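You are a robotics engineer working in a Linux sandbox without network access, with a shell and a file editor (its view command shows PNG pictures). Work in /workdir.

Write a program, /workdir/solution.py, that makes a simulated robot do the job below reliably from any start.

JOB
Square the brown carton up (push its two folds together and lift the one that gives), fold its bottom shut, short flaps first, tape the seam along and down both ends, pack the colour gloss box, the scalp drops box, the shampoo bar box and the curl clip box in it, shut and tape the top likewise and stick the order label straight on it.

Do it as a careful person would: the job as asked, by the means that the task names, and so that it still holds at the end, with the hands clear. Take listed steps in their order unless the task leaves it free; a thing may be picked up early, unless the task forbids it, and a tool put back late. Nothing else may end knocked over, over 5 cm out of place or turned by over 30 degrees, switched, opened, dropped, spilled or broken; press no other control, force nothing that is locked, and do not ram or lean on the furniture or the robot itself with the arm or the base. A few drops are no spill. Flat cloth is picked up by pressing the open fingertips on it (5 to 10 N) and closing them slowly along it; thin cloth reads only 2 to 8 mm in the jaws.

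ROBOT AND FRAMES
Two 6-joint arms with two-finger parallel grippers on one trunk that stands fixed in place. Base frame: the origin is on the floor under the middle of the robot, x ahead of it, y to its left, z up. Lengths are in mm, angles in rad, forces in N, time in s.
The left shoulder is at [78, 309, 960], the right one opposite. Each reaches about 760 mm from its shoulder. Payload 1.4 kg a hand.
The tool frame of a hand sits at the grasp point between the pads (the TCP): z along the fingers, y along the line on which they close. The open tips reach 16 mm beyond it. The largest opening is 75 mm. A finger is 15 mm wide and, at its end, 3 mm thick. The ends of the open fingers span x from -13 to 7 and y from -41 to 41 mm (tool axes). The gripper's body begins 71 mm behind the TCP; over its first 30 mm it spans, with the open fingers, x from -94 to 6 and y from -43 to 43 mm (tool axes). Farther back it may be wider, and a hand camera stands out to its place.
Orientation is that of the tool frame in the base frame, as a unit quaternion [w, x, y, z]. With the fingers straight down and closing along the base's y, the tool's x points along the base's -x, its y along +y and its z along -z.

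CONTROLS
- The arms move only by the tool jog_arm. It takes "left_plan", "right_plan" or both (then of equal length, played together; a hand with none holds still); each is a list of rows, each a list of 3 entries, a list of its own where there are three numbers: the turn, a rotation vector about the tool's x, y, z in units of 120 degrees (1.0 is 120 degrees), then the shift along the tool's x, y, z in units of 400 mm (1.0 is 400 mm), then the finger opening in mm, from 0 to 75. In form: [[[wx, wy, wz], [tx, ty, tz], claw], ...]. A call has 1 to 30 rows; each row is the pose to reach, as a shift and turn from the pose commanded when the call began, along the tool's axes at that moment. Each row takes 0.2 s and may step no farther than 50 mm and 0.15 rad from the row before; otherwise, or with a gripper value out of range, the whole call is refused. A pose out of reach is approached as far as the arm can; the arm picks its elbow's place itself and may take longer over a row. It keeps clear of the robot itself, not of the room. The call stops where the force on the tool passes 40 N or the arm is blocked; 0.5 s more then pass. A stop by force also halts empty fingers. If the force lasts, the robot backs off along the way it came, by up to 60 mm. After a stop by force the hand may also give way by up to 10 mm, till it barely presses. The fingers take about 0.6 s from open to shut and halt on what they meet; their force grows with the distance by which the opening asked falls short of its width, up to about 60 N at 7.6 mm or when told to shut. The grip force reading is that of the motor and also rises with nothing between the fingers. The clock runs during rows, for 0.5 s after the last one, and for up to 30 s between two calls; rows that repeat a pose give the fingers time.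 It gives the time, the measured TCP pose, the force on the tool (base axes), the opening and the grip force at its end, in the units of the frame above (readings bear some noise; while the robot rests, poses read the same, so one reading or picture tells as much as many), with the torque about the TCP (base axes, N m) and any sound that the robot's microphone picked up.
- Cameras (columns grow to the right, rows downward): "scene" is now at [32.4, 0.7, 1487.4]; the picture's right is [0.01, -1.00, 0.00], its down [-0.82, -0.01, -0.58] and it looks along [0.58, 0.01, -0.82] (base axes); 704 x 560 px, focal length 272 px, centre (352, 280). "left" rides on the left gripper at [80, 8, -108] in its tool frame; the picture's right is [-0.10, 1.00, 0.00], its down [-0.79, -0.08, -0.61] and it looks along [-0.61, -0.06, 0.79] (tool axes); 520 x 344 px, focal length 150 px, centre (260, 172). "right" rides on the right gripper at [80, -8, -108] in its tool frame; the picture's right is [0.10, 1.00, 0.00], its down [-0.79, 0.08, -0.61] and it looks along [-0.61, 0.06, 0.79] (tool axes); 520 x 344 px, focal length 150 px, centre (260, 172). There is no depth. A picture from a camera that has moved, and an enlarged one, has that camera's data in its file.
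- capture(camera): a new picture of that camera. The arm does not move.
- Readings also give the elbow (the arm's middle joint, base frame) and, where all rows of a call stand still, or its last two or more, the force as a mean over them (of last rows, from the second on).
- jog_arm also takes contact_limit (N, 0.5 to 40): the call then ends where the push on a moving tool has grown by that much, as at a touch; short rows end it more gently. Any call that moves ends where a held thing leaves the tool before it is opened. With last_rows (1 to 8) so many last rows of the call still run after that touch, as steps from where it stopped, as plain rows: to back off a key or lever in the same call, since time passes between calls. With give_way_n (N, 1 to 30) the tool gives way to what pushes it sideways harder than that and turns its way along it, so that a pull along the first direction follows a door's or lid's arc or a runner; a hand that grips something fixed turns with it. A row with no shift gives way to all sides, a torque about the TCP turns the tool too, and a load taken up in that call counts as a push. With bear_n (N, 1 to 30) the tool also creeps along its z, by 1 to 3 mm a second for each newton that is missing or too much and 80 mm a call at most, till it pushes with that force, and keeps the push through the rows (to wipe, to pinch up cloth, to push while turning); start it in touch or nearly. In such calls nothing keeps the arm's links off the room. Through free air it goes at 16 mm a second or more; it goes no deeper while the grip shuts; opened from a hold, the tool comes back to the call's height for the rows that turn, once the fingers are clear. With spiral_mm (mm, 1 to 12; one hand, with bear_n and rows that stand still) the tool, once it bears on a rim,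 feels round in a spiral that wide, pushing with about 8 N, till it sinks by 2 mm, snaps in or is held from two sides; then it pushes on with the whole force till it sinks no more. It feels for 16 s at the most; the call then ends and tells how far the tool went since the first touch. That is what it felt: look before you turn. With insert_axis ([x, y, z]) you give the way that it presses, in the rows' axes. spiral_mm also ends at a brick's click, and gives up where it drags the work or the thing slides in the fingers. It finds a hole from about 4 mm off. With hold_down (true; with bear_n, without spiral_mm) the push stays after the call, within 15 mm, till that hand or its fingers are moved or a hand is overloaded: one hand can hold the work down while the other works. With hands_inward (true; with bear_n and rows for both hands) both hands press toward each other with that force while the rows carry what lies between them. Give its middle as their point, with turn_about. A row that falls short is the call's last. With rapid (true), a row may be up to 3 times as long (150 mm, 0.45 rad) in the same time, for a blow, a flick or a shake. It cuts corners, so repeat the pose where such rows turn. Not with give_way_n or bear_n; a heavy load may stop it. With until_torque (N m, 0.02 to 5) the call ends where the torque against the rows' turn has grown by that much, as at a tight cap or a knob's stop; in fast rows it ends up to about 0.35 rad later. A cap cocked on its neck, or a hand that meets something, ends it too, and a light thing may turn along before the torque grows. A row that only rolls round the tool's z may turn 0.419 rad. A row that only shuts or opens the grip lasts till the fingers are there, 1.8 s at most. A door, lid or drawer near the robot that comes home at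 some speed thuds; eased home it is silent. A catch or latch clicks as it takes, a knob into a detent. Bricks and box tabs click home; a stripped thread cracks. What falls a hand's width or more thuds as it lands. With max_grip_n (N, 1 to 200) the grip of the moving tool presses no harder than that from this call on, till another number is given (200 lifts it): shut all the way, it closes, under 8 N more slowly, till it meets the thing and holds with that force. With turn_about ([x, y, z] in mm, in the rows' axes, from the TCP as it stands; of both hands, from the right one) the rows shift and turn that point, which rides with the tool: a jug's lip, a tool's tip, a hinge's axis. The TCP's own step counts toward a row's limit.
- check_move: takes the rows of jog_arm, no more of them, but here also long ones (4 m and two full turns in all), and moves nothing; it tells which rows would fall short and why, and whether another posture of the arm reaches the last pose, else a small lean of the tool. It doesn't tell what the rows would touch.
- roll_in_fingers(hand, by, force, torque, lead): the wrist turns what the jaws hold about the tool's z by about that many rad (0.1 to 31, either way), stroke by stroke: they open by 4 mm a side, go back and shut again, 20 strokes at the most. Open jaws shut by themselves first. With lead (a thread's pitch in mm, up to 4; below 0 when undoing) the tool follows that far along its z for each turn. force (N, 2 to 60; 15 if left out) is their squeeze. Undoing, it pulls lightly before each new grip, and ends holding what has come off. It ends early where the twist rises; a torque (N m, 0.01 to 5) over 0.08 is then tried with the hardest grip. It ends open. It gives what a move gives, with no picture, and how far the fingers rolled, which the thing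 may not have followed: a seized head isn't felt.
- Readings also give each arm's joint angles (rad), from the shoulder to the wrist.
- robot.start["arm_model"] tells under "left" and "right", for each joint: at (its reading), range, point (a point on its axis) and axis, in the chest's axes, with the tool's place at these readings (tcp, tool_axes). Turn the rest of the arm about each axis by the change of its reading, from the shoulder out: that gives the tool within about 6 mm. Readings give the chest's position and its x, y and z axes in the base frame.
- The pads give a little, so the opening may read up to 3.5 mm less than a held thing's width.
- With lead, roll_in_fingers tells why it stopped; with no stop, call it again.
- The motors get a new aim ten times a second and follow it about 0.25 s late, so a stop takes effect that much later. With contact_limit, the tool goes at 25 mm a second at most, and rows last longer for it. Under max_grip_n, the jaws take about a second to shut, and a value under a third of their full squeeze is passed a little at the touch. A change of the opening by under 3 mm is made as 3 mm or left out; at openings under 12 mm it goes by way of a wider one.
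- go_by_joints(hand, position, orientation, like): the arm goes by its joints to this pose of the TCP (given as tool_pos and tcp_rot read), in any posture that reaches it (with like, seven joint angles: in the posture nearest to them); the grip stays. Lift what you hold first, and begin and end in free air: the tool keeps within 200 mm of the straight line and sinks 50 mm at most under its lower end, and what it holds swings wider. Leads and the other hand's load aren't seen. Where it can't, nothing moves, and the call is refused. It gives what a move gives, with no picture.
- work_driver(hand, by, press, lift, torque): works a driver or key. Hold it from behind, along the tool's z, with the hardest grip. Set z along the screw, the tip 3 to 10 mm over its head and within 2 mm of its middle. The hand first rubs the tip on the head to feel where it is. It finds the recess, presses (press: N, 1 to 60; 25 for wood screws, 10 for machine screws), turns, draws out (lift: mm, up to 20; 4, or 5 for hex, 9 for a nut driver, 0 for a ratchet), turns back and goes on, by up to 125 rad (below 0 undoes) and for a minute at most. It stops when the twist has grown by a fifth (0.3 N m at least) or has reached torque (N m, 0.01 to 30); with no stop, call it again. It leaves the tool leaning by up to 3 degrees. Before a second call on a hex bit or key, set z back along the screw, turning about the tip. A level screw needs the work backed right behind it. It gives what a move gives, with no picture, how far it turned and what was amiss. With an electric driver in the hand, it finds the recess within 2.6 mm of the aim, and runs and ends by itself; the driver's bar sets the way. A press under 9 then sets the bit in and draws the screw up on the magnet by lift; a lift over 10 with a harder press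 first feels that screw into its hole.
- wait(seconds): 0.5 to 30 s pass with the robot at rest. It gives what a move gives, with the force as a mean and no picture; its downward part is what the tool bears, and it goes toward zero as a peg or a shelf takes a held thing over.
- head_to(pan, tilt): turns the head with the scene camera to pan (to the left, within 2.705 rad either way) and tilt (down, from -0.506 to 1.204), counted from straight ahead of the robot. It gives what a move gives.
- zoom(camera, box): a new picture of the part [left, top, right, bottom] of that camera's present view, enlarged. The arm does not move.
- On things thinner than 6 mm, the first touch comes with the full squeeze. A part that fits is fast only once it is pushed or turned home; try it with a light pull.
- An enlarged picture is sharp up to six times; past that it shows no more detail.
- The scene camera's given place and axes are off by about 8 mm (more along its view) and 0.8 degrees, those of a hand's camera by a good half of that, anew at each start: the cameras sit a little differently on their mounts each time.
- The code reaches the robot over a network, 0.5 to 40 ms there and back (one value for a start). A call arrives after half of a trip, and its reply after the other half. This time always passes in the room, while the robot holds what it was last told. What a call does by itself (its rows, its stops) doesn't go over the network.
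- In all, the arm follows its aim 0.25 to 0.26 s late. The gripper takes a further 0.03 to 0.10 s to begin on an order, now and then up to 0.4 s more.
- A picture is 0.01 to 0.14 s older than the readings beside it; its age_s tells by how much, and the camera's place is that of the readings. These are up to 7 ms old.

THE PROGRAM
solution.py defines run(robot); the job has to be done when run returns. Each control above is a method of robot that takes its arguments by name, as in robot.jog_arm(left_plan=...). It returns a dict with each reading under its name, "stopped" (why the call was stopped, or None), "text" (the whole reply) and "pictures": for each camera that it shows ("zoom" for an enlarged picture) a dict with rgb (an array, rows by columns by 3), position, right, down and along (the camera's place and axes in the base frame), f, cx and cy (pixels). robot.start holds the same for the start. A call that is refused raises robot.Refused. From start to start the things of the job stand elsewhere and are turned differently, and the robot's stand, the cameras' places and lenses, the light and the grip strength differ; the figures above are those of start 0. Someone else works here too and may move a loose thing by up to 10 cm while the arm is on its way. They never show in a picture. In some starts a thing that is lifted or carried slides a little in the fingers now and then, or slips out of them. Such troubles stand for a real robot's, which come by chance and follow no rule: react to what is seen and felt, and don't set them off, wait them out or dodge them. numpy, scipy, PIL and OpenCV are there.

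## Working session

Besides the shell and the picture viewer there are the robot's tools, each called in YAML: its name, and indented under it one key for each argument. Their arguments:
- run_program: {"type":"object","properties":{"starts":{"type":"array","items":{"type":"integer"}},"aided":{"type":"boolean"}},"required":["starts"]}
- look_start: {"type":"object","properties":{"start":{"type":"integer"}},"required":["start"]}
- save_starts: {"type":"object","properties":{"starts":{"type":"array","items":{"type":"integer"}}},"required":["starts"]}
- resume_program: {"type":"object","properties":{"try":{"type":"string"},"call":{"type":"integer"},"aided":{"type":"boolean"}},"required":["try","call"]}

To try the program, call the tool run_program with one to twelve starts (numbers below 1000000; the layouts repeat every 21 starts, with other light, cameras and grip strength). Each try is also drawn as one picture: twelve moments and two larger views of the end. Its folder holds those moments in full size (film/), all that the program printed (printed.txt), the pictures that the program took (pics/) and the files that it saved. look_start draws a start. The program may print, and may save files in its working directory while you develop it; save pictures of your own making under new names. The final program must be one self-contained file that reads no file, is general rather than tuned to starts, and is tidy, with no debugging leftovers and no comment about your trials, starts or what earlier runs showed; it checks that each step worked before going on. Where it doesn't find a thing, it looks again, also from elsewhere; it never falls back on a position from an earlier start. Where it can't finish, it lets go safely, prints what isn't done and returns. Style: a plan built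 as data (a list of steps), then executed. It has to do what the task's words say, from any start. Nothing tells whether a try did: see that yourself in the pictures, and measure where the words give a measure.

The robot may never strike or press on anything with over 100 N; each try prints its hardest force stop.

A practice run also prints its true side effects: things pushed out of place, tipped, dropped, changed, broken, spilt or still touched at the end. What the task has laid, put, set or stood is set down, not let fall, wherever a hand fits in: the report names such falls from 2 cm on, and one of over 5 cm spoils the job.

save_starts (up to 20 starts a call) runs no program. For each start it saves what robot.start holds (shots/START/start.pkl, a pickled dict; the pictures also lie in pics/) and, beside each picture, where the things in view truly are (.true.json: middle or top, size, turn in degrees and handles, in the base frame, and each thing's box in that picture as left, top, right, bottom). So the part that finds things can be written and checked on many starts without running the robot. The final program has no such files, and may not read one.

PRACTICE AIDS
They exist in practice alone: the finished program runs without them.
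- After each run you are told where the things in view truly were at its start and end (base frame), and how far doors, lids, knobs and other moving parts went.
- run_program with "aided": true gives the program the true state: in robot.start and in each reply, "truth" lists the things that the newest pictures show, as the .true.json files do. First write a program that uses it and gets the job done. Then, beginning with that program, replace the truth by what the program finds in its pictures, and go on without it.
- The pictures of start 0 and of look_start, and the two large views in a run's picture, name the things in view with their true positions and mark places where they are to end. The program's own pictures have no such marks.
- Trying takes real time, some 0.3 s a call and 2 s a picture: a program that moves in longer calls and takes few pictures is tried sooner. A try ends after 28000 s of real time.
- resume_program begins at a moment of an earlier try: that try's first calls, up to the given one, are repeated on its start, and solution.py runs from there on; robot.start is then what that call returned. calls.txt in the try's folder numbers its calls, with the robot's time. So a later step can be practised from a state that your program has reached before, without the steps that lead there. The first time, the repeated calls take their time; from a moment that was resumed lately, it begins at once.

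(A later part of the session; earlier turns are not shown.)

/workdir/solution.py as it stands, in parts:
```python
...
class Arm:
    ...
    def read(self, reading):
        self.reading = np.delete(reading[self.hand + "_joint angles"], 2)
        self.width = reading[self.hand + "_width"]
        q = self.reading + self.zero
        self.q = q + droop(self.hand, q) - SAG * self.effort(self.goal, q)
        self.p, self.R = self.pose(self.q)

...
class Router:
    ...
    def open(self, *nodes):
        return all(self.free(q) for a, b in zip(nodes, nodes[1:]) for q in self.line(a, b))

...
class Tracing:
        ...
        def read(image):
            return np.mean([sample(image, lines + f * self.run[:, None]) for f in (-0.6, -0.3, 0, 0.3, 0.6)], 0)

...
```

```bash
cd /workdir; sed -n 330,790p solution.py
```

```text
class Arm:
    """One arm's true state, and what its soft joints must be told to get where they should be.

    Apart from what they sag, its true joint angles lie by zero off their readings, and the whole arm by shift off its drawing.
    """

    def __init__(self, hand, reading):
        self.hand, self.zero, self.shift = hand, np.zeros(6), ZERO
        self.sense = np.zeros(6, int)
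        self.load = Load()
        self.goal = Way(None, DOWN, OPEN, ZERO, ZERO)
        self.read(reading)
        self.command = self.reading.copy()
        self.relax()

    def relax(self):
        """Aim at where the tool is, with no push, and forget what was learnt about friction."""
        self.goal = Way(self.p, self.R, self.goal.grip, ZERO, ZERO)
        self.band = np.array([-FRICTION, FRICTION])

    def read(self, reading):
        self.reading = np.delete(reading[self.hand + "_joint angles"], 2)
        self.width = reading[self.hand + "_width"]
        q = self.reading + self.zero
        self.q = q + droop(self.hand, q) - SAG * self.effort(self.goal, q)
        self.p, self.R = self.pose(self.q)

    def pose(self, q):
        p, R = chain(self.hand, q)[:2]
        return p + self.shift, R

    def solve(self, way):
        return inverse(self.hand, way.p - self.shift, way.R)

    def margin(self, way):
        """How far the joint nearest to a limit is from it at this waypoint; 50 mm short of full stretch count as a radian."""
        q = self.solve(way)
        span = (UPPER_ARM + FOREARM) * np.cos((q[2] - FOREARM_RISE) / 2)
        return float(min((q - self.zero - LOW).min(), (HIGH + self.zero - q).min(), (STRETCH - 0.5 - span) / 50))

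    @property
    def tip(self):
        return self.p + TIP * self.R[:, 2]

    @property
    def tool(self):
        return Solid(self.p, self.R, ZERO)

    def spheres(self, q, grip, loaded=True):
        tcp, R, (_, shoulder, elbow, wrist, hub, _), axes = chain(self.hand, q)
        local = np.vstack([hand_spheres(self.hand, round(grip)), (self.load if loaded else Load()).spheres])
        motors = [(*(hub + 41 * R[:, 2]), 36), (*hub, 40)] + [(*(wrist + f * (hub - wrist) + 65 * SIDE[self.hand] * axes[4]), 45) for f in (1.15, 0.55)]
        forearm = [(*(wrist + f * (elbow - wrist)), r) for f, r in ((0, 54), (0.25, 46), (0.5, 48), (0.75, 58), (1, 58))]
        upper_arm = [(*(elbow + f * (shoulder - elbow)), 55) for f in (0.25, 0.5)]
        return np.vstack([np.column_stack([tcp + local[:, :3] @ R.T, local[:, 3]]), motors, forearm, upper_arm]) + np.r_[self.shift, 0]

    def spheres_at(self, way):
        return self.spheres(self.solve(way), way.grip)

    def claims(self, way):
        """Its spheres at this waypoint as it truly stands, but for the fingertips, and as it is told to stand."""
        q = self.solve(way)
        return self.spheres(q, way.grip)[6:], self.spheres(q + self.lead(way, q), way.grip, loaded=False) - np.r_[self.shift, 0]

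    def effort(self, way, q):
        """The joints' torques that bear the load and exert the force wanted."""
        up = self.load.weight * EZ
        return jacobian(self.hand, q).T @ np.r_[way.force + up, way.torque + np.cross(way.R @ self.load.centre / 1000, up)]

    def lead(self, way, q):
        """By how much a command must differ from the true joint angles, were there no friction."""
        return self.effort(way, q) * (1 / STIFFNESS + SAG) - droop(self.hand, q) - self.zero

    def commands(self, ways):
        """Joint commands that lead the waypoints by what friction and force take."""
        at, out = self.q.copy(), []
        for way in ways:
            q = self.solve(way)
            moves = np.abs(q - at) > 0.0015
            self.sense = np.where(moves, np.sign(q - at), self.sense).astype(int)
            at = np.where(moves, q, at)
            friction = np.where(self.sense > 0, self.band[1], np.where(self.sense < 0, self.band[0], 0))
            out.append(np.clip(at + friction + self.lead(way, q), LOW + 0.015, HIGH - 0.015))
        return out

    def learn(self, before):
        """After a move through free air: take the lag of each joint that slid as its friction."""
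        lag = self.command - self.q - self.lead(self.goal, self.q)
        short = (self.solve(self.goal) - self.q) * self.sense > 0
        for j, sense in enumerate(self.sense):
            if sense and (short[j] or abs(self.q[j] - before[j]) > 0.003):
                self.band[int(sense > 0), j] = sense * np.clip(sense * lag[j], 0, 2.2 * FRICTION[j])

    def miss(self):
        return norm(self.p - self.goal.p), np.degrees(norm(rotvec(self.R.T @ self.goal.R)))


def apart(a, b):
    """The gap between two sets of spheres."""
    return float((np.linalg.norm(a[:, None, :3] - b[None, :, :3], axis=2) - a[:, None, 3] - b[None, :, 3]).min())


def leeway(one, other):
    """The gap between two arms' claims. The robot refuses commands that would bring the links of one, its last spheres, near the other."""
    return min(apart(one[0], other[0]), apart(one[1][-11:], other[1]), apart(one[1], other[1][-11:]))


class Router:
    """Finds a way through free air for one arm, in joint space."""
    STRIDE = 0.06
    ROOM = vec(0.15, 0.15, 0.45, 0.12, 0.25, 0.12)

    def __init__(self, arm, goal, solids, other=None):
        self.arm, self.solids, self.other = arm, solids, other
        self.clear = 28.0
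        self.grips = {arm.goal.grip, goal.grip}
        self.start, self.end = arm.solve(arm.goal), arm.solve(goal)
        self.ends = [(s[:, :3], self.gaps(s)) for s in map(self.spheres, (self.start, self.end))]

    def spheres(self, q):
        return np.vstack([self.arm.spheres(q, grip) for grip in self.grips])

    def gaps(self, spheres):
        gap = gaps(spheres, self.solids)
        if self.other is not None:
            between = np.linalg.norm(spheres[:, None, :3] - self.other[None, :, :3], axis=2) - self.other[None, :, 3]
            gap = np.minimum(gap, between.min(1) - spheres[:, 3] - 15)
        return gap

    def free(self, q):
        """Clear of everything; near either end of the way, by as little as the end itself is."""
        spheres = self.spheres(q)
        need = np.min([gap - 4 + 0.15 * np.linalg.norm(spheres[:, :3] - at, axis=1) for at, gap in self.ends], 0)
        return bool((self.gaps(spheres) >= np.minimum(need, self.clear)).all())

    def within(self, q):
        """Well off the joints' limits and off full stretch."""
        return np.clip(q, LOW + self.arm.zero + self.ROOM, HIGH + self.arm.zero - self.ROOM * vec(1, 1, 0.3, 1, 1, 1))

    def line(self, a, b):
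        n = int(np.abs(b - a).max() / self.STRIDE) + 1
        return [a + (b - a) * k / n for k in range(1, n + 1)]

    def open(self, *nodes):
        return all(self.free(q) for a, b in zip(nodes, nodes[1:]) for q in self.line(a, b))

    def retreats(self, q):
        """Postures that lie a clear stretch up or back from this one."""
        p, R = self.arm.pose(q)
        shifts = [d * r for r in (50, 110, 180) for d in (EZ, -R[:, 2], unit(EZ - R[:, 2]))]
        postures = (self.within(self.arm.solve(Way(p + shift, R))) for shift in shifts)
        return [q] + [r for r in postures if self.open(q, r)]

    def nodes(self):
        if self.open(self.start, self.end):
            return [self.start, self.end]
        firsts, lasts = self.retreats(self.start), self.retreats(self.end)

        def length(vias):
            return np.abs(np.diff([self.start, *vias, self.end], axis=0)).max(1).sum()

        for vias in sorted(product(firsts, lasts), key=length)[:40]:
            if self.open(*vias):
                return [self.start, *vias, self.end]
        rng = np.random.default_rng(0)
        for spread in np.linspace(0.2, 1.0, 250):
            a, b = firsts[rng.integers(len(firsts))], lasts[rng.integers(len(lasts))]
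            via = self.within(a + rng.random() * (b - a) + spread * rng.normal(size=6) * vec(0.7, 0.6, 0.6, 0.8, 0.6, 0.4))
            if self.free(via) and self.open(a, via, b):
                return [self.start, a, via, b, self.end]
        return None

    def path(self):
        nodes = self.nodes()
        if nodes is None:
            self.clear = 10.0
            nodes = self.nodes()
        return nodes and [q for a, b in zip(nodes, nodes[1:]) if norm(b - a) > 1e-6 for q in self.line(a, b)] + [self.end]


class Body:
    """Moves the two arms."""

    def __init__(self, robot):
        self.robot = robot
        self.last = robot.start
        self.arms = {hand: Arm(hand, self.last) for hand in SIDE}
        self.left, self.right = self.arms["left"], self.arms["right"]

    def take(self, reply):
        self.last = reply
        for arm in self.arms.values():
            arm.read(reply)
        return reply

    def spheres(self):
        return np.vstack([arm.spheres(arm.q, arm.width, loaded=False) for arm in self.arms.values()])

    def wait(self, seconds):
        self.take(self.robot.wait(seconds=seconds))

    def play(self, rows, **options):
        """Send joint commands with openings, cut up to suit the limits of a row and of a call."""
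        def told(h, q):
            return chain(h, q)[:2]

        poses = {h: [told(h, self.arms[h].command) + (None, self.arms[h].command)] for h in rows}
        for row in zip(*rows.values()):
            parts = 1
            for h, (q, _) in zip(rows, row):
                (p, R), (p0, R0) = told(h, q), poses[h][-1][:2]
                parts = max(parts, int(norm(p - p0) / 46) + 1, int(norm(rotvec(R0.T @ R)) / 0.14) + 1)
            for h, (q, grip) in zip(rows, row):
                poses[h] += [told(h, part) + (grip, part) for part in np.linspace(poses[h][-1][3], q, parts + 1)[1:]]
        done, total = 0, len(poses[next(iter(rows))]) - 1
        while done < total:
            end = done + 1
            while end < min(done + 30, total) and all(np.trace(ps[done][1].T @ ps[end + 1][1]) > -0.5 for ps in poses.values()):
                end += 1
            plans = {}
            for h, ps in poses.items():
                p0, R0 = ps[done][:2]
                plans[h + "_plan"] = [[(rotvec(R0.T @ R) / np.radians(120)).tolist(), (R0.T @ (p - p0) / 400).tolist(), float(grip)]
                                      for p, R, grip, _ in ps[done + 1:end + 1]]
            reply = self.take(self.robot.jog_arm(**plans, **options))
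            cut_short = reply["stopped"] or "out of reach" in reply["text"]
            for h, ps in poses.items():
                self.arms[h].command = self.arms[h].reading.copy() if cut_short else ps[end][3]
            if cut_short:
                raise Failed("a hand has run into something or lost its hold") if reply["stopped"] else Crowded("the arms are in each other's way")
            done = end

    def move(self, left=None, right=None, step=35, turn=7, hold=0, exact=0, **options):
        """Straight from waypoint to waypoint, by at most step and turn a row; with exact, set right at the end so many times."""
        paths = {}
        for h, ways in (("left", left), ("right", right)):
            if ways is not None:
                paths[h] = [self.arms[h].goal]
                for way in ways if isinstance(ways, list) else [ways]:
                    paths[h].append(way.after(paths[h][-1]))
        fine = {h: [] for h in paths}
        for i in range(1, max(map(len, paths.values()))):
            legs = {h: (path[min(i - 1, len(path) - 1)], path[min(i, len(path) - 1)]) for h, path in paths.items()}
            n = max(int(max(norm(b.p - a.p) / step, np.degrees(norm(rotvec(a.R.T @ b.R))) / turn, norm(b.force - a.force) / 3) - 1e-6) + 1
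                    for a, b in legs.values())
            for h, (a, b) in legs.items():
                fine[h] += [a.toward(b, k / n) for k in range(1, n + 1)]
        for _ in range(exact + 1):
            before, rows = {h: self.arms[h].q.copy() for h in fine}, {}
            for h, ways in fine.items():
                ways = ways + ways[-1:] * max(hold, 2 if exact else 0)
                rows[h] = list(zip(self.arms[h].commands(ways), (way.grip for way in ways)))
                self.arms[h].goal = ways[-1]
            self.play(rows, **options)
            for h in fine:
                if exact and self.arms[h].miss()[0] < 20 and self.arms[h].margin(self.arms[h].goal) > 0.02:
                    self.arms[h].learn(before[h])
            if all(off < 1.5 and turned < 0.7 for off, turned in (self.arms[h].miss() for h in fine)):
                break
            fine = {h: ways[-1:] for h, ways in fine.items()}

    def back_off(self, hand, solids):
        """Up and away from the work, whichever way that the robot allows keeps the hand clearest of it and of the other arm."""
        arm, other = self.arms[hand], self.arms[OTHER[hand]]
        beside, told = other.claims(other.goal), chain(hand, arm.command)[1]

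        def room(shift):
            ways = [arm.goal.moved(f * shift) for f in (0.15, 0.3, 0.5, 0.75, 1)]
            return sum(np.minimum(gaps(arm.spheres_at(way), solids), 10).sum() + min(leeway(arm.claims(way), beside), 45)
                       + 200 * min(arm.margin(way) - 0.05, 0) for way in ways) + shift[2] / 10

        if gaps(arm.spheres_at(arm.goal), solids).min() < 20 or leeway(arm.claims(arm.goal), beside) < 40:
            shifts = [70 * way for way in map(unit, grid((-2, 3, 1), (-2, 3, 1), (1, 4, 2))) if way @ arm.R[:, 2] < 0.25]
            for shift in sorted(shifts, key=room, reverse=True):
                if "would meet" not in self.robot.check_move(**{hand + "_plan": [[[0, 0, 0], (shift @ told / 400).tolist(), arm.goal.grip]]})["text"]:
                    return self.move(**{hand: arm.goal.moved(shift)}, step=12)

    def follow(self, paths, goals, exact):
        """Along paths in joint space, all ending together."""
        n = max(len(path) for path in paths.values()) * 2 // 3 + 1
        ways = {}
        for h, path in paths.items():
            ways[h] = [Way(*self.arms[h].pose(path[int(np.ceil(len(path) * k / n)) - 1]), goals[h].grip if 3 * k > n else None, ZERO, ZERO)
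                       for k in range(1, n)] + [goals[h]]
        self.move(**ways, step=46, turn=8)
        for h in paths:
            self.remind(h)
        if any(self.arms[h].miss()[0] > 45 for h in paths):
            raise Failed("an arm was held up on its way")
        if exact:
            self.move(**{h: Way() for h in paths}, exact=exact)

    def remind(self, hand):
        """Give the arm its command as a whole, since rows only tell it how far to go on."""
        q = self.arms[hand].command
        p, R = chain(hand, q)[:2]
        with suppress(self.robot.Refused):
            self.take(self.robot.go_by_joints(hand=hand, position=p.tolist(), like=np.insert(q, 2, 0).tolist(),
                                              orientation=np.roll(Rotation.from_matrix(R).as_quat(), 1).tolist()))

    def halt(self, hand):
        """Stay where the hand is, and stop pushing."""
        arm = self.arms[hand]
        arm.command = arm.reading.copy()
        self.remind(hand)
        arm.relax()

    def routes(self, solids, goals):
        """The legs that take the hands to their goals, each a path for one hand or, where they stay well apart, for both."""
        if len(goals) == 2:
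            paths = {h: Router(self.arms[h], goals[h], solids).path() for h in goals}
            if all(paths.values()) and all(apart(*(self.arms[h].spheres(path[int(f * (len(path) - 1))], goals[h].grip) for h, path in paths.items())) > 70
                                           for f in np.linspace(0, 1, 25)):
                return [paths]
        for order in (list(goals), list(goals)[::-1])[:len(goals)]:
            there, legs = {h: arm.spheres_at(arm.goal) for h, arm in self.arms.items()}, []
            for h in order:
                legs.append({h: Router(self.arms[h], goals[h], solids, there[OTHER[h]]).path()})
                there[h] = self.arms[h].spheres_at(goals[h])
            if all(path for leg in legs for path in leg.values()):
                return legs
        raise Crowded("no free way for the arm")

    def travel(self, solids, exact=0, **goals):
        """Through free air, round the solids and round each other; hands that are hemmed in back off first."""
        goals = {h: way.after(replace(self.arms[h].goal, force=ZERO, torque=ZERO)) for h, way in goals.items()}
        for last_try in (False, False, True):
            try:
                for paths in self.routes(solids, goals):
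                    self.follow(paths, goals, exact)
                return
            except Crowded:
                if last_try:
                    raise
            for hand in goals:
                self.halt(hand)
            for hand in goals:
                with suppress(Crowded):
                    self.back_off(hand, solids)

    def eases(self, hand, stations, snug=False):
        """How comfortably the arm takes these waypoints, each among its solids: 1 with room to spare, 0 at a limit or in touch.

        The fingertips may touch, and the rest of the fingers needs less room than the hand; in a snug place, hardly any.
        """
        arm = self.arms[hand]
        for way, _ in stations:
            yield arm.margin(way) / 0.3
        for way, solids in stations:
            gap = gaps(arm.spheres(arm.solve(way), way.grip, loaded=False), solids)
            yield min(gap[6:16].min() / 12 + 0.8 * snug, gap[16:].min() / 25)


# ---------------------------------------------------------------- the things of the job

TABLE = 740.0
LENGTH, WIDTH, HEIGHT, BOARD, FLAP = 220.0, 150.0, 96.0, 3.5, 76.0
WALLS = ("front", "right", "back", "left")
LONG, SHORT = WALLS[::2], WALLS[1::2]
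BOTTOM, TOP = -1, 1
BOXES = {"colour gloss box": (36, 125, 36), "scalp drops box": (36, 100, 36), "shampoo bar box": (50, 70, 30), "curl clip box": (45, 65, 25)}
LABEL = "order label"
TRUNK = [standing(0, 0, 0, 0, (100, 100, 1550)), standing(10, 0, 822, 0, (324, 884, 49))]


@dataclass
class Carton:
    """Its axes run along the front wall from right to left, from front to back, and from bottom to top.

    The angle between its walls is 2 when it is flat; a flap's angle is 0 in line with its wall and 90 when shut.
    """
    centre: np.ndarray
    axes: np.ndarray
    angle: float = 90.0
    flaps: dict = field(default_factory=lambda: dict.fromkeys(product(WALLS, (BOTTOM, TOP)), 0.0))
    goods: dict = field(default_factory=dict)

    @property
    def shell(self):
        return Solid(self.centre, self.axes, vec(LENGTH, WIDTH, HEIGHT))

    @property
    def along(self):
        return self.axes[:, 0]

    @property
    def yaw(self):
        return azimuth(self.along)

    def creases(self):
        """The middles of the four creases between the walls, from the front wall's left end round."""
        long, short = LENGTH * self.along, WIDTH * (sin(self.angle) * self.axes[:, 1] - cos(self.angle) * self.along)
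        return [self.centre + (i * long + j * short) / 2 for i, j in ((1, -1), (-1, -1), (-1, 1), (1, 1))]

    def wall(self, name):
        """A wall, with its x along it, its y inward and its z toward the top."""
        k = WALLS.index(name)
        a, b = (self.creases() * 2)[k:k + 2]
        axes = frame(self.axes[:, 2], x=a - b)
        return Solid((a + b) / 2 - axes[:, 1] * BOARD / 2, axes, vec(norm(a - b), BOARD, HEIGHT - (0, 8)[k % 2]))

    def hinge(self, name, end):
        """The middle of a flap's crease, the way its wall runs on from there, and the way inward."""
        wall = self.wall(name)
        return wall.at(0, 0, end * wall.size[2] / 2), end * wall.axes[:, 2], wall.axes[:, 1]

    def on_flap(self, name, end, angle, radius, off=0.0):
        """A point so far from a flap's crease and so far off its outer face, with the flap at this angle."""
        point, on, inward = self.hinge(name, end)
        return point + radius * (cos(angle) * on + sin(angle) * inward) + (BOARD / 2 + off) * (sin(angle) * on - cos(angle) * inward)

    def flap(self, name, end):
        wall, point = self.wall(name), self.hinge(name, end)[0]
        middle = self.on_flap(name, end, self.flaps[name, end], FLAP / 2, -BOARD / 2)
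        return Solid(middle, frame(middle - point, x=wall.axes[:, 0]), vec(wall.size[0] - 4, BOARD, FLAP))

    def solids(self):
        return [self.wall(name) for name in WALLS] + [self.flap(*key) for key in self.flaps]

    def holds(self, thing):
        return self.axes[2, 2] > 0.9 and bool((np.abs(self.shell.local(thing).centre[:2]) < self.shell.size[:2] / 2).all())

    def floor(self):
        return min(solid.corners()[:, 2].min() for solid in self.solids())

    def put(self, xy, axes=None, **changes):
        """The same carton at rest on the table somewhere else."""
        there = replace(self, centre=vec(xy[0], xy[1], 0), axes=self.axes if axes is None else axes, **changes)
        return replace(there, centre=there.centre + (TABLE - there.floor()) * EZ)

    def placed(self, x, y, yaw, **changes):
        return self.put((x, y), rot(EZ, yaw - self.yaw) @ self.axes, **changes)

    def folded(self, names, end, angle):
        return replace(self, flaps={**self.flaps, **{(name, end): angle for name in names}})

    def sheared(self, angle):
        """At another angle, with the front wall where it is."""
        there = replace(self, angle=angle)
        return replace(there, centre=self.centre + self.creases()[0] - there.creases()[0])

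    def squarer(self, most):
        """Standing, nearer to square by up to so much, with its end walls moved sideways."""
        gain = np.clip(90 - self.angle, -most, most)
        return self.placed(*self.centre[:2], self.yaw + gain * np.sign(self.axes[2, 2]), angle=self.angle + gain)


# The tape gun, in its own axes: from the handle to the roller, toward the blade's side, and up as it lies.
GUN, GUN_WEIGHT, GUN_MASS_CENTRE = "tape gun", 4.5, vec(18, -2, -2)
HANDLE, ROLL, ROLLER = vec(-50, -17.5, -4), vec(36, 10, -2), vec(141.5, -49.5, -2)
GUN_SPHERES = np.array([(u, -17.5, -2, 18) for u in range(-140, -30, 22)] + [(*(ROLL + 30 * heading(a)), 33) for a in range(0, 360, 60)]
                       + [(141.5, -49.5, n, 13) for n in (-16, 0, 16)] + [(100, -30, -18, 18), (122, -35, -14, 17), (122, -32, 12, 15)])


# ---------------------------------------------------------------- the cameras

@dataclass
class Picture:
    """A picture with its camera's place, its axes (right, down, along) as columns, and the pixels that the arms may hide."""
    camera: str
    rgb: np.ndarray
```

```bash
cd /workdir; grep -n -i "trial\|start [0-9]\|run [0-9]\|debug\|truth\|todo\|hack\|earlier\|open(\|print(\|see(\|peek(" solution.py | cut -c1-170; grep -n "#" solution.py | grep -v "# ------" | cut -c1-200; python3 -c "
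import ast;ast.parse(open('solution.py').read());import importlib.util as u;s=u.spec_from_file_location('m','solution.py');m=u.module_from_spec(s);import sys;sys.modules['m']=m;s.loader.exec_module(m);print(len(m.PLAN))"; rm -rf /tmp/src_110; cp -r src /tmp/src_110; cp solution.py /workdir/dev/sol_110.py
```

```text
473:    def open(self, *nodes):
481:        return [q] + [r for r in postures if self.open(q, r)]
484:        if self.open(self.start, self.end):
492:            if self.open(*vias):
498:            if self.free(via) and self.open(a, via, b):
1156:            trials = best + size * spread * rng.normal(size=(160, len(x))) * (rng.random((160, len(x))) < rng.random((160, 1))**2 + 1 / len(x))
1157:            trials[0] = best
1158:            score = sum(tracing.scores(trials @ slope).sum(1) for slope, tracing in zip(slopes, tracings))
1159:            best = trials[np.argmax(score - 0.5 * ((x + trials)**2).sum(1))]
2806:            print(f"{step.what}: {mishap}")
2820:            print("Not done: " + "; ".join(left.what for left in PLAN[k:]) + ".")
2822:    print("The carton is packed, taped and labelled.")
777:# The tape gun, in its own axes: from the handle to the roller, toward the blade's side, and up as it lies.
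1495:# Joint angles that show the table from many sides and tell each joint's error from the others', well above what lies there.
1845:# The right fingertip's way: its angle and radius about the lower layer's right crease, the hand's tilt, its push and its height.
2566:# Two stacks at the right end leave room to bend the left flap well past shut.
2567:# Each box's place along the seam and aside, the height of what it lies on, and how it is tipped to keep the fingers off the wall.
19
```

run_program:
  starts: [93,94,95,96,97,98,99,100,101,102,103,104]
  aided: false

```text
start 93: the program ran to its end; ended at 2799 s after 1490 calls; force stops 0; side effects: none; picture: runs/110_start93/film.png
truly, at the start (base frame, mm): brown carton middle [540.0, -145.0, 742.0], turned -90.0 degrees; colour gloss box middle [542.0, 198.0, 758.0], turned 113.0 degrees; brown carton inside top [498.0, -145.0, 818.0], turned -90.0 degrees; scalp drops box middle [455.0, 95.0, 758.0], turned -90.0 degrees; shampoo bar box middle [383.0, 22.0, 755.0], turned -166.0 degrees; curl clip box middle [595.0, 79.0, 752.0], turned -109.0 degrees; order label middle [690.0, 80.0, 815.0], turned -90.0 degrees; brown carton front bottom flap middle [454.0, -145.0, 742.0], turned to 0.0 degrees (shut 90.0, open 0.0); brown carton left bottom flap middle [458.0, -110.0, 748.0], turned to 0.0 degrees (shut 90.0, open 0.0); brown carton back bottom flap middle [454.0, -295.0, 751.0], turned to 0.0 degrees (shut 90.0, open 0.0); brown carton left wall middle [540.0, -110.0, 748.0], turned to 2.0 degrees (shut 90.0, open 0.0); brown carton back wall middle [540.0, -295.0, 751.0], turned to 178.0 degrees (shut 90.0, open 0.0); brown carton left top flap middle [622.0, -110.0,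 748.0], turned to 0.0 degrees (shut 90.0, open 0.0); brown carton back top flap middle [626.0, -295.0, 751.0], turned to 0.0 degrees (shut 90.0, open 0.0)
truly, at the end (base frame, mm): brown carton middle [538.0, -104.0, 790.0], turned -67.0 degrees; scalp drops box middle [472.0, -83.0, 765.0], turned 24.0 degrees; shampoo bar box middle [406.0, -101.0, 798.0], turned 25.0 degrees; curl clip box middle [468.0, -68.0, 796.0], turned 22.0 degrees; order label middle [506.0, -129.0, 840.0], turned -156.0 degrees; red tape gun middle [553.0, -530.0, 769.0], turned 9.0 degrees; brown carton right wall middle [513.0, -239.0, 790.0], turned to 87.9 degrees (shut 90.0, open 0.0); brown carton right top flap middle [496.0, -205.0, 832.0], turned to 93.3 degrees (shut 90.0, open 0.0); brown carton back wall middle [399.0, -170.0, 790.0], turned to 92.1 degrees (shut 90.0, open 0.0); brown carton back top flap middle [434.0, -154.0, 838.0], turned to 90.2 degrees (shut 90.0, open 0.0); brown carton back bottom flap middle [434.0, -154.0, 742.0], turned to 90.0 degrees (shut 90.0, open 0.0); brown carton front top flap middle [503.0, -119.0, 838.0], turned to 90.3 degrees (shut 90.0, open 0.0)
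truly, parts that move: brown carton front bottom flap turns from 90 (shut) to 0 (open) degrees: 0 at the start, -2.3 to 90.5 on the way, 90 at the end; brown carton left bottom flap turns from 90 (shut) to 0 (open) degrees: 0 at the start, -0.1 to 155.8 on the way, 89.7 at the end; brown carton back bottom flap turns from 90 (shut) to 0 (open) degrees: 0 at the start, -9.2 to 90.4 on the way, 90 at the end; brown carton left wall turns from 90 (shut) to 0 (open) degrees: 2 at the start, 2 to 135 on the way, 87.9 at the end; brown carton back wall turns from 90 (shut) to 0 (open) degrees: 178 at the start, 45 to 178 on the way, 92.1 at the end; brown carton left top flap turns from 90 (shut) to 0 (open) degrees: 0 at the start, -0.3 to 102.8 on the way, 90 at the end; brown carton back top flap turns from 90 (shut) to 0 (open) degrees: 0 at the start, -3.2 to 90.3 on the way, 90.2 at the end; brown carton front top flap turns from 90 (shut) to 0 (open) degrees: 0 at the start, -0.7 to 90.6 on the way, 90.3 at the end
tape the bottom over one end: the tape gun does not get down to its place
tape the bottom over one end: a hand has run into something or lost its hold
tape the bottom over one end: the fingers do not get round the tape gun
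The carton is packed, taped and labelled.

start 94: the program ran to its end; ended at 2635 s after 1437 calls; force stops 0; side effects: none; picture: runs/110_start94/film.png
truly, at the start (base frame, mm): brown carton middle [463.0, -290.0, 742.0], turned -99.0 degrees; colour gloss box middle [404.0, 154.0, 758.0], turned 67.0 degrees; brown carton inside top [421.0, -283.0, 818.0], turned -99.0 degrees; scalp drops box middle [380.0, 30.0, 758.0], turned -87.0 degrees; shampoo bar box middle [424.0, -55.0, 755.0], turned -167.0 degrees; curl clip box middle [517.0, 58.0, 752.0], turned -87.0 degrees; order label middle [606.0, -13.0, 815.0], turned -84.0 degrees; brown carton front bottom flap middle [378.0, -276.0, 742.0], turned to 0.0 degrees (shut 90.0, open 0.0); brown carton left bottom flap middle [387.0, -242.0, 748.0], turned to 0.0 degrees (shut 90.0, open 0.0); brown carton back bottom flap middle [354.0, -424.0, 751.0], turned to 0.0 degrees (shut 90.0, open 0.0); brown carton left wall middle [469.0, -255.0, 748.0], turned to 2.0 degrees (shut 90.0, open 0.0); brown carton back wall middle [439.0, -438.0, 751.0], turned to 178.0 degrees (shut 90.0, open 0.0); brown carton left top flap middle [550.0, -268.0, 748.0], turned to 0.0 degrees (shut 90.0, open 0.0); brown carton front top flap middle [548.0, -304.0, 742.0], turned to 0.0 degrees (shut 90.0, open 0.0); brown carton back top flap middle [524.0, -452.0, 751.0], turned to 0.0 degrees (shut 90.0, open 0.0)
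truly, at the end (base frame, mm): brown carton middle [319.0, -179.0, 790.0], turned 104.0 degrees; scalp drops box middle [381.0, -209.0, 765.0], turned -166.0 degrees; shampoo bar box middle [447.0, -208.0, 798.0], turned -166.0 degrees; curl clip box middle [379.0, -226.0, 796.0], turned -166.0 degrees; order label middle [606.0, -13.0, 815.0], turned -84.0 degrees; red tape gun middle [524.0, -596.0, 769.0], turned 30.0 degrees; brown carton left wall middle [421.0, -265.0, 790.0], turned to 87.6 degrees (shut 90.0, open 0.0); brown carton left top flap middle [410.0, -229.0, 834.0], turned to 90.0 degrees (shut 90.0, open 0.0); brown carton front top flap middle [356.0, -169.0, 838.0], turned to 90.3 degrees (shut 90.0, open 0.0)
truly, parts that move: brown carton front bottom flap turns from 90 (shut) to 0 (open) degrees: 0 at the start, -2 to 90.4 on the way, 90 at the end; brown carton left bottom flap turns from 90 (shut) to 0 (open) degrees: 0 at the start, -0.1 to 152.8 on the way, 89.7 at the end; brown carton back bottom flap turns from 90 (shut) to 0 (open) degrees: 0 at the start, -10.7 to 90.4 on the way, 90 at the end; brown carton left wall turns from 90 (shut) to 0 (open) degrees: 2 at the start, 2 to 135 on the way, 87.6 at the end; brown carton back wall turns from 90 (shut) to 0 (open) degrees: 178 at the start, 45 to 178 on the way, 92.4 at the end; brown carton left top flap turns from 90 (shut) to 0 (open) degrees: 0 at the start, 0 to 100.3 on the way, 90 at the end; brown carton front top flap turns from 90 (shut) to 0 (open) degrees: 0 at the start, -2.8 to 90.5 on the way, 90.3 at the end; brown carton back top flap turns from 90 (shut) to 0 (open) degrees: 0 at the start, -1.3 to 90.4 on the way, 90.3 at the end
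tape the bottom over one end: the tape does not lie along the seam
tape the top over one end: the tape does not lie along the seam
tape the top over one end: the tape does not lie along the seam
tape the top over one end: the tape does not lie along the seam
tape the top over one end: the tape does not lie along the seam
Not done: tape the top over one end; tape the top over the other end; lay the label on the carton; press the label down; put the tape gun back.

start 95: the program ran to its end; ended at 2756 s after 1414 calls; force stops 0; side effects: none; picture: runs/110_start95/film.png
truly, at the start (base frame, mm): colour gloss box middle [488.0, 174.0, 758.0], turned -136.0 degrees; brown carton inside top [398.0, -195.0, 818.0], turned -90.0 degrees; scalp drops box middle [355.0, 45.0, 758.0], turned -90.0 degrees; shampoo bar box middle [340.0, -27.0, 755.0], turned -90.0 degrees; curl clip box middle [450.0, -51.0, 752.0], turned 83.0 degrees; order label middle [590.0, 30.0, 815.0], turned -90.0 degrees; brown carton left bottom flap middle [358.0, -160.0, 748.0], turned to 0.0 degrees (shut 90.0, open 0.0); brown carton front bottom flap middle [354.0, -195.0, 742.0], turned to 0.0 degrees (shut 90.0, open 0.0); brown carton left wall middle [440.0, -160.0, 748.0], turned to 2.0 degrees (shut 90.0, open 0.0); brown carton back bottom flap middle [354.0, -345.0, 751.0], turned to 0.0 degrees (shut 90.0, open 0.0); brown carton left top flap middle [522.0, -160.0, 748.0], turned to 0.0 degrees (shut 90.0, open 0.0); brown carton back wall middle [440.0, -345.0, 751.0], turned to 178.0 degrees (shut 90.0, open 0.0); brown carton front top flap middle [526.0, -195.0, 742.0], turned to 0.0 degrees (shut 90.0, open 0.0); brown carton back top flap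 middle [526.0, -345.0, 751.0], turned to 0.0 degrees (shut 90.0, open 0.0); label feeder middle [616.0, 30.0, 777.0], turned -90.0 degrees; carton leaflet middle [769.0, -290.0, 873.0], turned -90.0 degrees
truly, at the end (base frame, mm): brown carton middle [453.0, -77.0, 790.0], turned -29.0 degrees; colour gloss box middle [372.0, -158.0, 765.0], turned 61.0 degrees; brown carton inside top [416.0, -144.0, 748.0], turned -29.0 degrees; scalp drops box middle [397.0, -103.0, 765.0], turned 63.0 degrees; shampoo bar box middle [352.0, -149.0, 798.0], turned 61.0 degrees; curl clip box middle [389.0, -94.0, 796.0], turned -120.0 degrees; order label middle [439.0, -113.0, 840.0], turned -119.0 degrees; red tape gun middle [454.0, -581.0, 769.0], turned 9.0 degrees
truly, parts that move: brown carton left bottom flap turns from 90 (shut) to 0 (open) degrees: 0 at the start, 0 to 152 on the way, 89.7 at the end; brown carton front bottom flap turns from 90 (shut) to 0 (open) degrees: 0 at the start, -1.3 to 90.4 on the way, 90 at the end; brown carton left wall turns from 90 (shut) to 0 (open) degrees: 2 at the start, 2 to 135 on the way, 87.4 at the end; brown carton back bottom flap turns from 90 (shut) to 0 (open) degrees: 0 at the start, -9.9 to 90.3 on the way, 90 at the end; brown carton left top flap turns from 90 (shut) to 0 (open) degrees: 0 at the start, -1.4 to 105.2 on the way, 90 at the end; brown carton back wall turns from 90 (shut) to 0 (open) degrees: 178 at the start, 45 to 178 on the way, 92.6 at the end; brown carton front top flap turns from 90 (shut) to 0 (open) degrees: 0 at the start, -1 to 90.5 on the way, 90.3 at the end; brown carton back top flap turns from 90 (shut) to 0 (open) degrees: 0 at the start, -3.5 to 90.3 on the way, 90.1 at the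 end
square the carton up: no way to square the carton
The carton is packed, taped and labelled.

start 96: the program ran to its end; ended at 2561 s after 1309 calls; force stops 1, the hardest at 40 N; side effects: none; picture: runs/110_start96/film.png
truly, at the start (base frame, mm): colour gloss box middle [359.0, 245.0, 758.0], turned 14.0 degrees; brown carton inside top [398.0, -145.0, 818.0], turned -90.0 degrees; scalp drops box middle [491.0, 96.0, 758.0], turned 84.0 degrees; shampoo bar box middle [310.0, 81.0, 755.0], turned -53.0 degrees; curl clip box middle [533.0, 201.0, 752.0], turned -28.0 degrees; order label middle [590.0, 80.0, 815.0], turned -90.0 degrees; brown carton left bottom flap middle [358.0, -110.0, 748.0], turned to 0.0 degrees (shut 90.0, open 0.0); brown carton front bottom flap middle [354.0, -145.0, 742.0], turned to 0.0 degrees (shut 90.0, open 0.0); brown carton left wall middle [440.0, -110.0, 748.0], turned to 2.0 degrees (shut 90.0, open 0.0); brown carton back bottom flap middle [354.0, -295.0, 751.0], turned to 0.0 degrees (shut 90.0, open 0.0); brown carton left top flap middle [522.0, -110.0, 748.0], turned to 0.0 degrees (shut 90.0, open 0.0); brown carton back wall middle [440.0, -295.0, 751.0], turned to 178.0 degrees (shut 90.0, open 0.0); brown carton front top flap middle [526.0, -145.0, 742.0], turned to 0.0 degrees (shut 90.0, open 0.0); brown carton back top flap middle [526.0, -295.0, 751.0], turned to 0.0 degrees (shut 90.0, open 0.0); label feeder middle [616.0, 80.0, 777.0], turned -90.0 degrees
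truly, at the end (base frame, mm): brown carton middle [503.0, -112.0, 790.0], turned -68.0 degrees; scalp drops box middle [440.0, -95.0, 765.0], turned -159.0 degrees; shampoo bar box middle [376.0, -106.0, 798.0], turned -159.0 degrees; curl clip box middle [441.0, -81.0, 796.0], turned 21.0 degrees; order label middle [463.0, -134.0, 840.0], turned -158.0 degrees; red tape gun middle [459.0, -535.0, 769.0], turned 9.0 degrees; brown carton right wall middle [474.0, -247.0, 790.0], turned to 87.5 degrees (shut 90.0, open 0.0); brown carton right top flap middle [459.0, -212.0, 833.0], turned to 91.6 degrees (shut 90.0, open 0.0); brown carton back wall middle [363.0, -175.0, 790.0], turned to 92.5 degrees (shut 90.0, open 0.0); brown carton back top flap middle [398.0, -161.0, 838.0], turned to 90.2 degrees (shut 90.0, open 0.0); brown carton back bottom flap middle [398.0, -161.0, 742.0], turned to 90.0 degrees (shut 90.0, open 0.0); brown carton front top flap middle [467.0, -126.0, 838.0], turned to 90.2 degrees (shut 90.0, open 0.0)
truly, parts that move: brown carton left bottom flap turns from 90 (shut) to 0 (open) degrees: 0 at the start, -0.1 to 152.1 on the way, 89.7 at the end; brown carton front bottom flap turns from 90 (shut) to 0 (open) degrees: 0 at the start, -1.1 to 90.4 on the way, 90 at the end; brown carton left wall turns from 90 (shut) to 0 (open) degrees: 2 at the start, 2 to 135 on the way, 87.5 at the end; brown carton back bottom flap turns from 90 (shut) to 0 (open) degrees: 0 at the start, -9.9 to 90.3 on the way, 90 at the end; brown carton left top flap turns from 90 (shut) to 0 (open) degrees: 0 at the start, 0 to 105.3 on the way, 89.9 at the end; brown carton back wall turns from 90 (shut) to 0 (open) degrees: 178 at the start, 45 to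 178 on the way, 92.5 at the end; brown carton front top flap turns from 90 (shut) to 0 (open) degrees: 0 at the start, -0.5 to 90.4 on the way, 90.2 at the end; brown carton back top flap turns from 90 (shut) to 0 (open) degrees: 0 at the start, -0.9 to 90.3 on the way, 90.2 at the end
pack the shampoo bar box: the shampoo bar box is no longer where it was
The carton is packed, taped and labelled.

start 97: the program ran to its end; ended at 2560 s after 1347 calls; force stops 0; side effects: none; picture: runs/110_start97/film.png
truly, at the start (base frame, mm): brown carton middle [407.0, -234.0, 742.0], turned -82.0 degrees; colour gloss box middle [367.0, 145.0, 758.0], turned -4.0 degrees; brown carton inside top [366.0, -239.0, 818.0], turned -82.0 degrees; scalp drops box middle [380.0, -33.0, 758.0], turned -180.0 degrees; shampoo bar box middle [517.0, -25.0, 755.0], turned -154.0 degrees; curl clip box middle [515.0, 82.0, 752.0], turned -145.0 degrees; order label middle [606.0, 40.0, 815.0], turned -92.0 degrees; brown carton front bottom flap middle [322.0, -245.0, 742.0], turned to 0.0 degrees (shut 90.0, open 0.0); brown carton left bottom flap middle [321.0, -210.0, 748.0], turned to 0.0 degrees (shut 90.0, open 0.0); brown carton left wall middle [403.0, -199.0, 748.0], turned to 2.0 degrees (shut 90.0, open 0.0); brown carton back bottom flap middle [342.0, -394.0, 751.0], turned to 0.0 degrees (shut 90.0, open 0.0); brown carton back wall middle [427.0, -382.0, 751.0], turned to 178.0 degrees (shut 90.0, open 0.0); brown carton front top flap middle [493.0, -222.0, 742.0], turned to 0.0 degrees (shut 90.0, open 0.0); brown carton left top flap middle [485.0, -188.0, 748.0], turned to 0.0 degrees (shut 90.0, open 0.0); brown carton back top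 flap middle [513.0, -371.0, 751.0], turned to 0.0 degrees (shut 90.0, open 0.0); red tape gun middle [453.0, -643.0, 769.0], turned -8.0 degrees
truly, at the end (base frame, mm): brown carton middle [496.0, -118.0, 790.0], turned -77.0 degrees; colour gloss box middle [383.0, -110.0, 765.0], turned -166.0 degrees; brown carton inside top [421.0, -136.0, 748.0], turned -77.0 degrees; scalp drops box middle [434.0, -90.0, 765.0], turned 12.0 degrees; shampoo bar box middle [375.0, -87.0, 798.0], turned -167.0 degrees; curl clip box middle [438.0, -75.0, 796.0], turned 13.0 degrees; order label middle [458.0, -137.0, 840.0], turned -167.0 degrees; red tape gun middle [443.0, -636.0, 769.0], turned -10.0 degrees
truly, parts that move: brown carton front bottom flap turns from 90 (shut) to 0 (open) degrees: 0 at the start, 0 to 90.4 on the way, 90 at the end; brown carton left bottom flap turns from 90 (shut) to 0 (open) degrees: 0 at the start, 0 to 156.2 on the way, 89.7 at the end; brown carton left wall turns from 90 (shut) to 0 (open) degrees: 2 at the start, 2 to 135 on the way, 87.5 at the end; brown carton back bottom flap turns from 90 (shut) to 0 (open) degrees: 0 at the start, -8.5 to 90.4 on the way, 90 at the end; brown carton back wall turns from 90 (shut) to 0 (open) degrees: 178 at the start, 45 to 178 on the way, 92.5 at the end; brown carton front top flap turns from 90 (shut) to 0 (open) degrees: 0 at the start, -1.5 to 90.5 on the way, 90.2 at the end; brown carton left top flap turns from 90 (shut) to 0 (open) degrees: 0 at the start, -3.3 to 105.3 on the way, 89.9 at the end; brown carton back top flap turns from 90 (shut) to 0 (open) degrees: 0 at the start, -2.8 to 90.3 on the way, 90.2 at the end
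The carton is packed, taped and labelled.

start 98: the program ran to its end; ended at 2462 s after 1267 calls; force stops 0; side effects: none; picture: runs/110_start98/film.png
truly, at the start (base frame, mm): brown carton middle [527.0, -153.0, 742.0], turned -84.0 degrees; colour gloss box middle [578.0, 162.0, 758.0], turned -60.0 degrees; brown carton inside top [485.0, -158.0, 818.0], turned -84.0 degrees; scalp drops box middle [428.0, 216.0, 758.0], turned -29.0 degrees; shampoo bar box middle [444.0, 47.0, 755.0], turned -62.0 degrees; curl clip box middle [621.0, 45.0, 752.0], turned -40.0 degrees; order label middle [718.0, 123.0, 815.0], turned -94.0 degrees; brown carton left bottom flap middle [441.0, -127.0, 748.0], turned to 0.0 degrees (shut 90.0, open 0.0); brown carton front bottom flap middle [441.0, -162.0, 742.0], turned to 0.0 degrees (shut 90.0, open 0.0); brown carton back bottom flap middle [457.0, -311.0, 751.0], turned to 0.0 degrees (shut 90.0, open 0.0); brown carton left wall middle [523.0, -118.0, 748.0], turned to 2.0 degrees (shut 90.0, open 0.0); brown carton back wall middle [542.0, -302.0, 751.0], turned to 178.0 degrees (shut 90.0, open 0.0); brown carton left top flap middle [605.0, -110.0, 748.0], turned to 0.0 degrees (shut 90.0, open 0.0); brown carton back top flap middle [628.0, -293.0, 751.0], turned to 0.0 degrees (shut 90.0, open 0.0)
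truly, at the end (base frame, mm): brown carton middle [527.0, -107.0, 790.0], turned -67.0 degrees; scalp drops box middle [459.0, -88.0, 765.0], turned 23.0 degrees; shampoo bar box middle [399.0, -102.0, 798.0], turned 21.0 degrees; curl clip box middle [461.0, -73.0, 796.0], turned 22.0 degrees; order label middle [427.0, -159.0, 840.0], turned -156.0 degrees; red tape gun middle [573.0, -560.0, 769.0], turned -7.0 degrees; brown carton right wall middle [501.0, -243.0, 790.0], turned to 87.6 degrees (shut 90.0, open 0.0); brown carton right top flap middle [485.0, -208.0, 832.0], turned to 93.3 degrees (shut 90.0, open 0.0); brown carton back wall middle [388.0, -173.0, 790.0], turned to 92.4 degrees (shut 90.0, open 0.0); brown carton back top flap middle [423.0, -158.0, 838.0], turned to 90.1 degrees (shut 90.0, open 0.0)
truly, parts that move: brown carton left bottom flap turns from 90 (shut) to 0 (open) degrees: 0 at the start, -0.2 to 153.3 on the way, 89.7 at the end; brown carton front bottom flap turns from 90 (shut) to 0 (open) degrees: 0 at the start, -0.2 to 90.4 on the way, 90 at the end; brown carton back bottom flap turns from 90 (shut) to 0 (open) degrees: 0 at the start, -9 to 90.3 on the way, 90 at the end; brown carton left wall turns from 90 (shut) to 0 (open) degrees: 2 at the start, 2 to 135 on the way, 87.6 at the end; brown carton back wall turns from 90 (shut) to 0 (open) degrees: 178 at the start, 45 to 178 on the way, 92.4 at the end; brown carton left top flap turns from 90 (shut) to 0 (open) degrees: 0 at the start, 0 to 105.1 on the way, 89.8 at the end; brown carton back top flap turns from 90 (shut) to 0 (open) degrees: 0 at the start, -4 to 90.2 on the way, 90.1 at the end; brown carton front top flap turns from 90 (shut) to 0 (open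) degrees: 0 at the start, -0.8 to 90.6 on the way, 90.1 at the end
The carton is packed, taped and labelled.

start 99: the program ran to its end; ended at 2414 s after 1263 calls; force stops 1, the hardest at 40 N; side effects: none; picture: runs/110_start99/film.png
truly, at the start (base frame, mm): brown carton middle [497.0, -186.0, 742.0], turned -114.0 degrees; colour gloss box middle [411.0, 255.0, 758.0], turned 97.0 degrees; brown carton inside top [458.0, -169.0, 818.0], turned -114.0 degrees; scalp drops box middle [482.0, 127.0, 758.0], turned 47.0 degrees; shampoo bar box middle [388.0, 4.0, 755.0], turned -159.0 degrees; curl clip box middle [517.0, 7.0, 752.0], turned -109.0 degrees; order label middle [659.0, 53.0, 815.0], turned -68.0 degrees; brown carton front bottom flap middle [418.0, -151.0, 742.0], turned to 0.0 degrees (shut 90.0, open 0.0); brown carton back bottom flap middle [356.0, -287.0, 751.0], turned to 0.0 degrees (shut 90.0, open 0.0); brown carton left bottom flap middle [436.0, -120.0, 748.0], turned to 0.0 degrees (shut 90.0, open 0.0); brown carton back wall middle [434.0, -323.0, 751.0], turned to 178.0 degrees (shut 90.0, open 0.0); brown carton left wall middle [511.0, -154.0, 748.0], turned to 2.0 degrees (shut 90.0, open 0.0); brown carton left top flap middle [586.0, -189.0, 748.0], turned to 0.0 degrees (shut 90.0, open 0.0); brown carton back top flap middle [513.0, -359.0, 751.0], turned to 0.0 degrees (shut 90.0, open 0.0)
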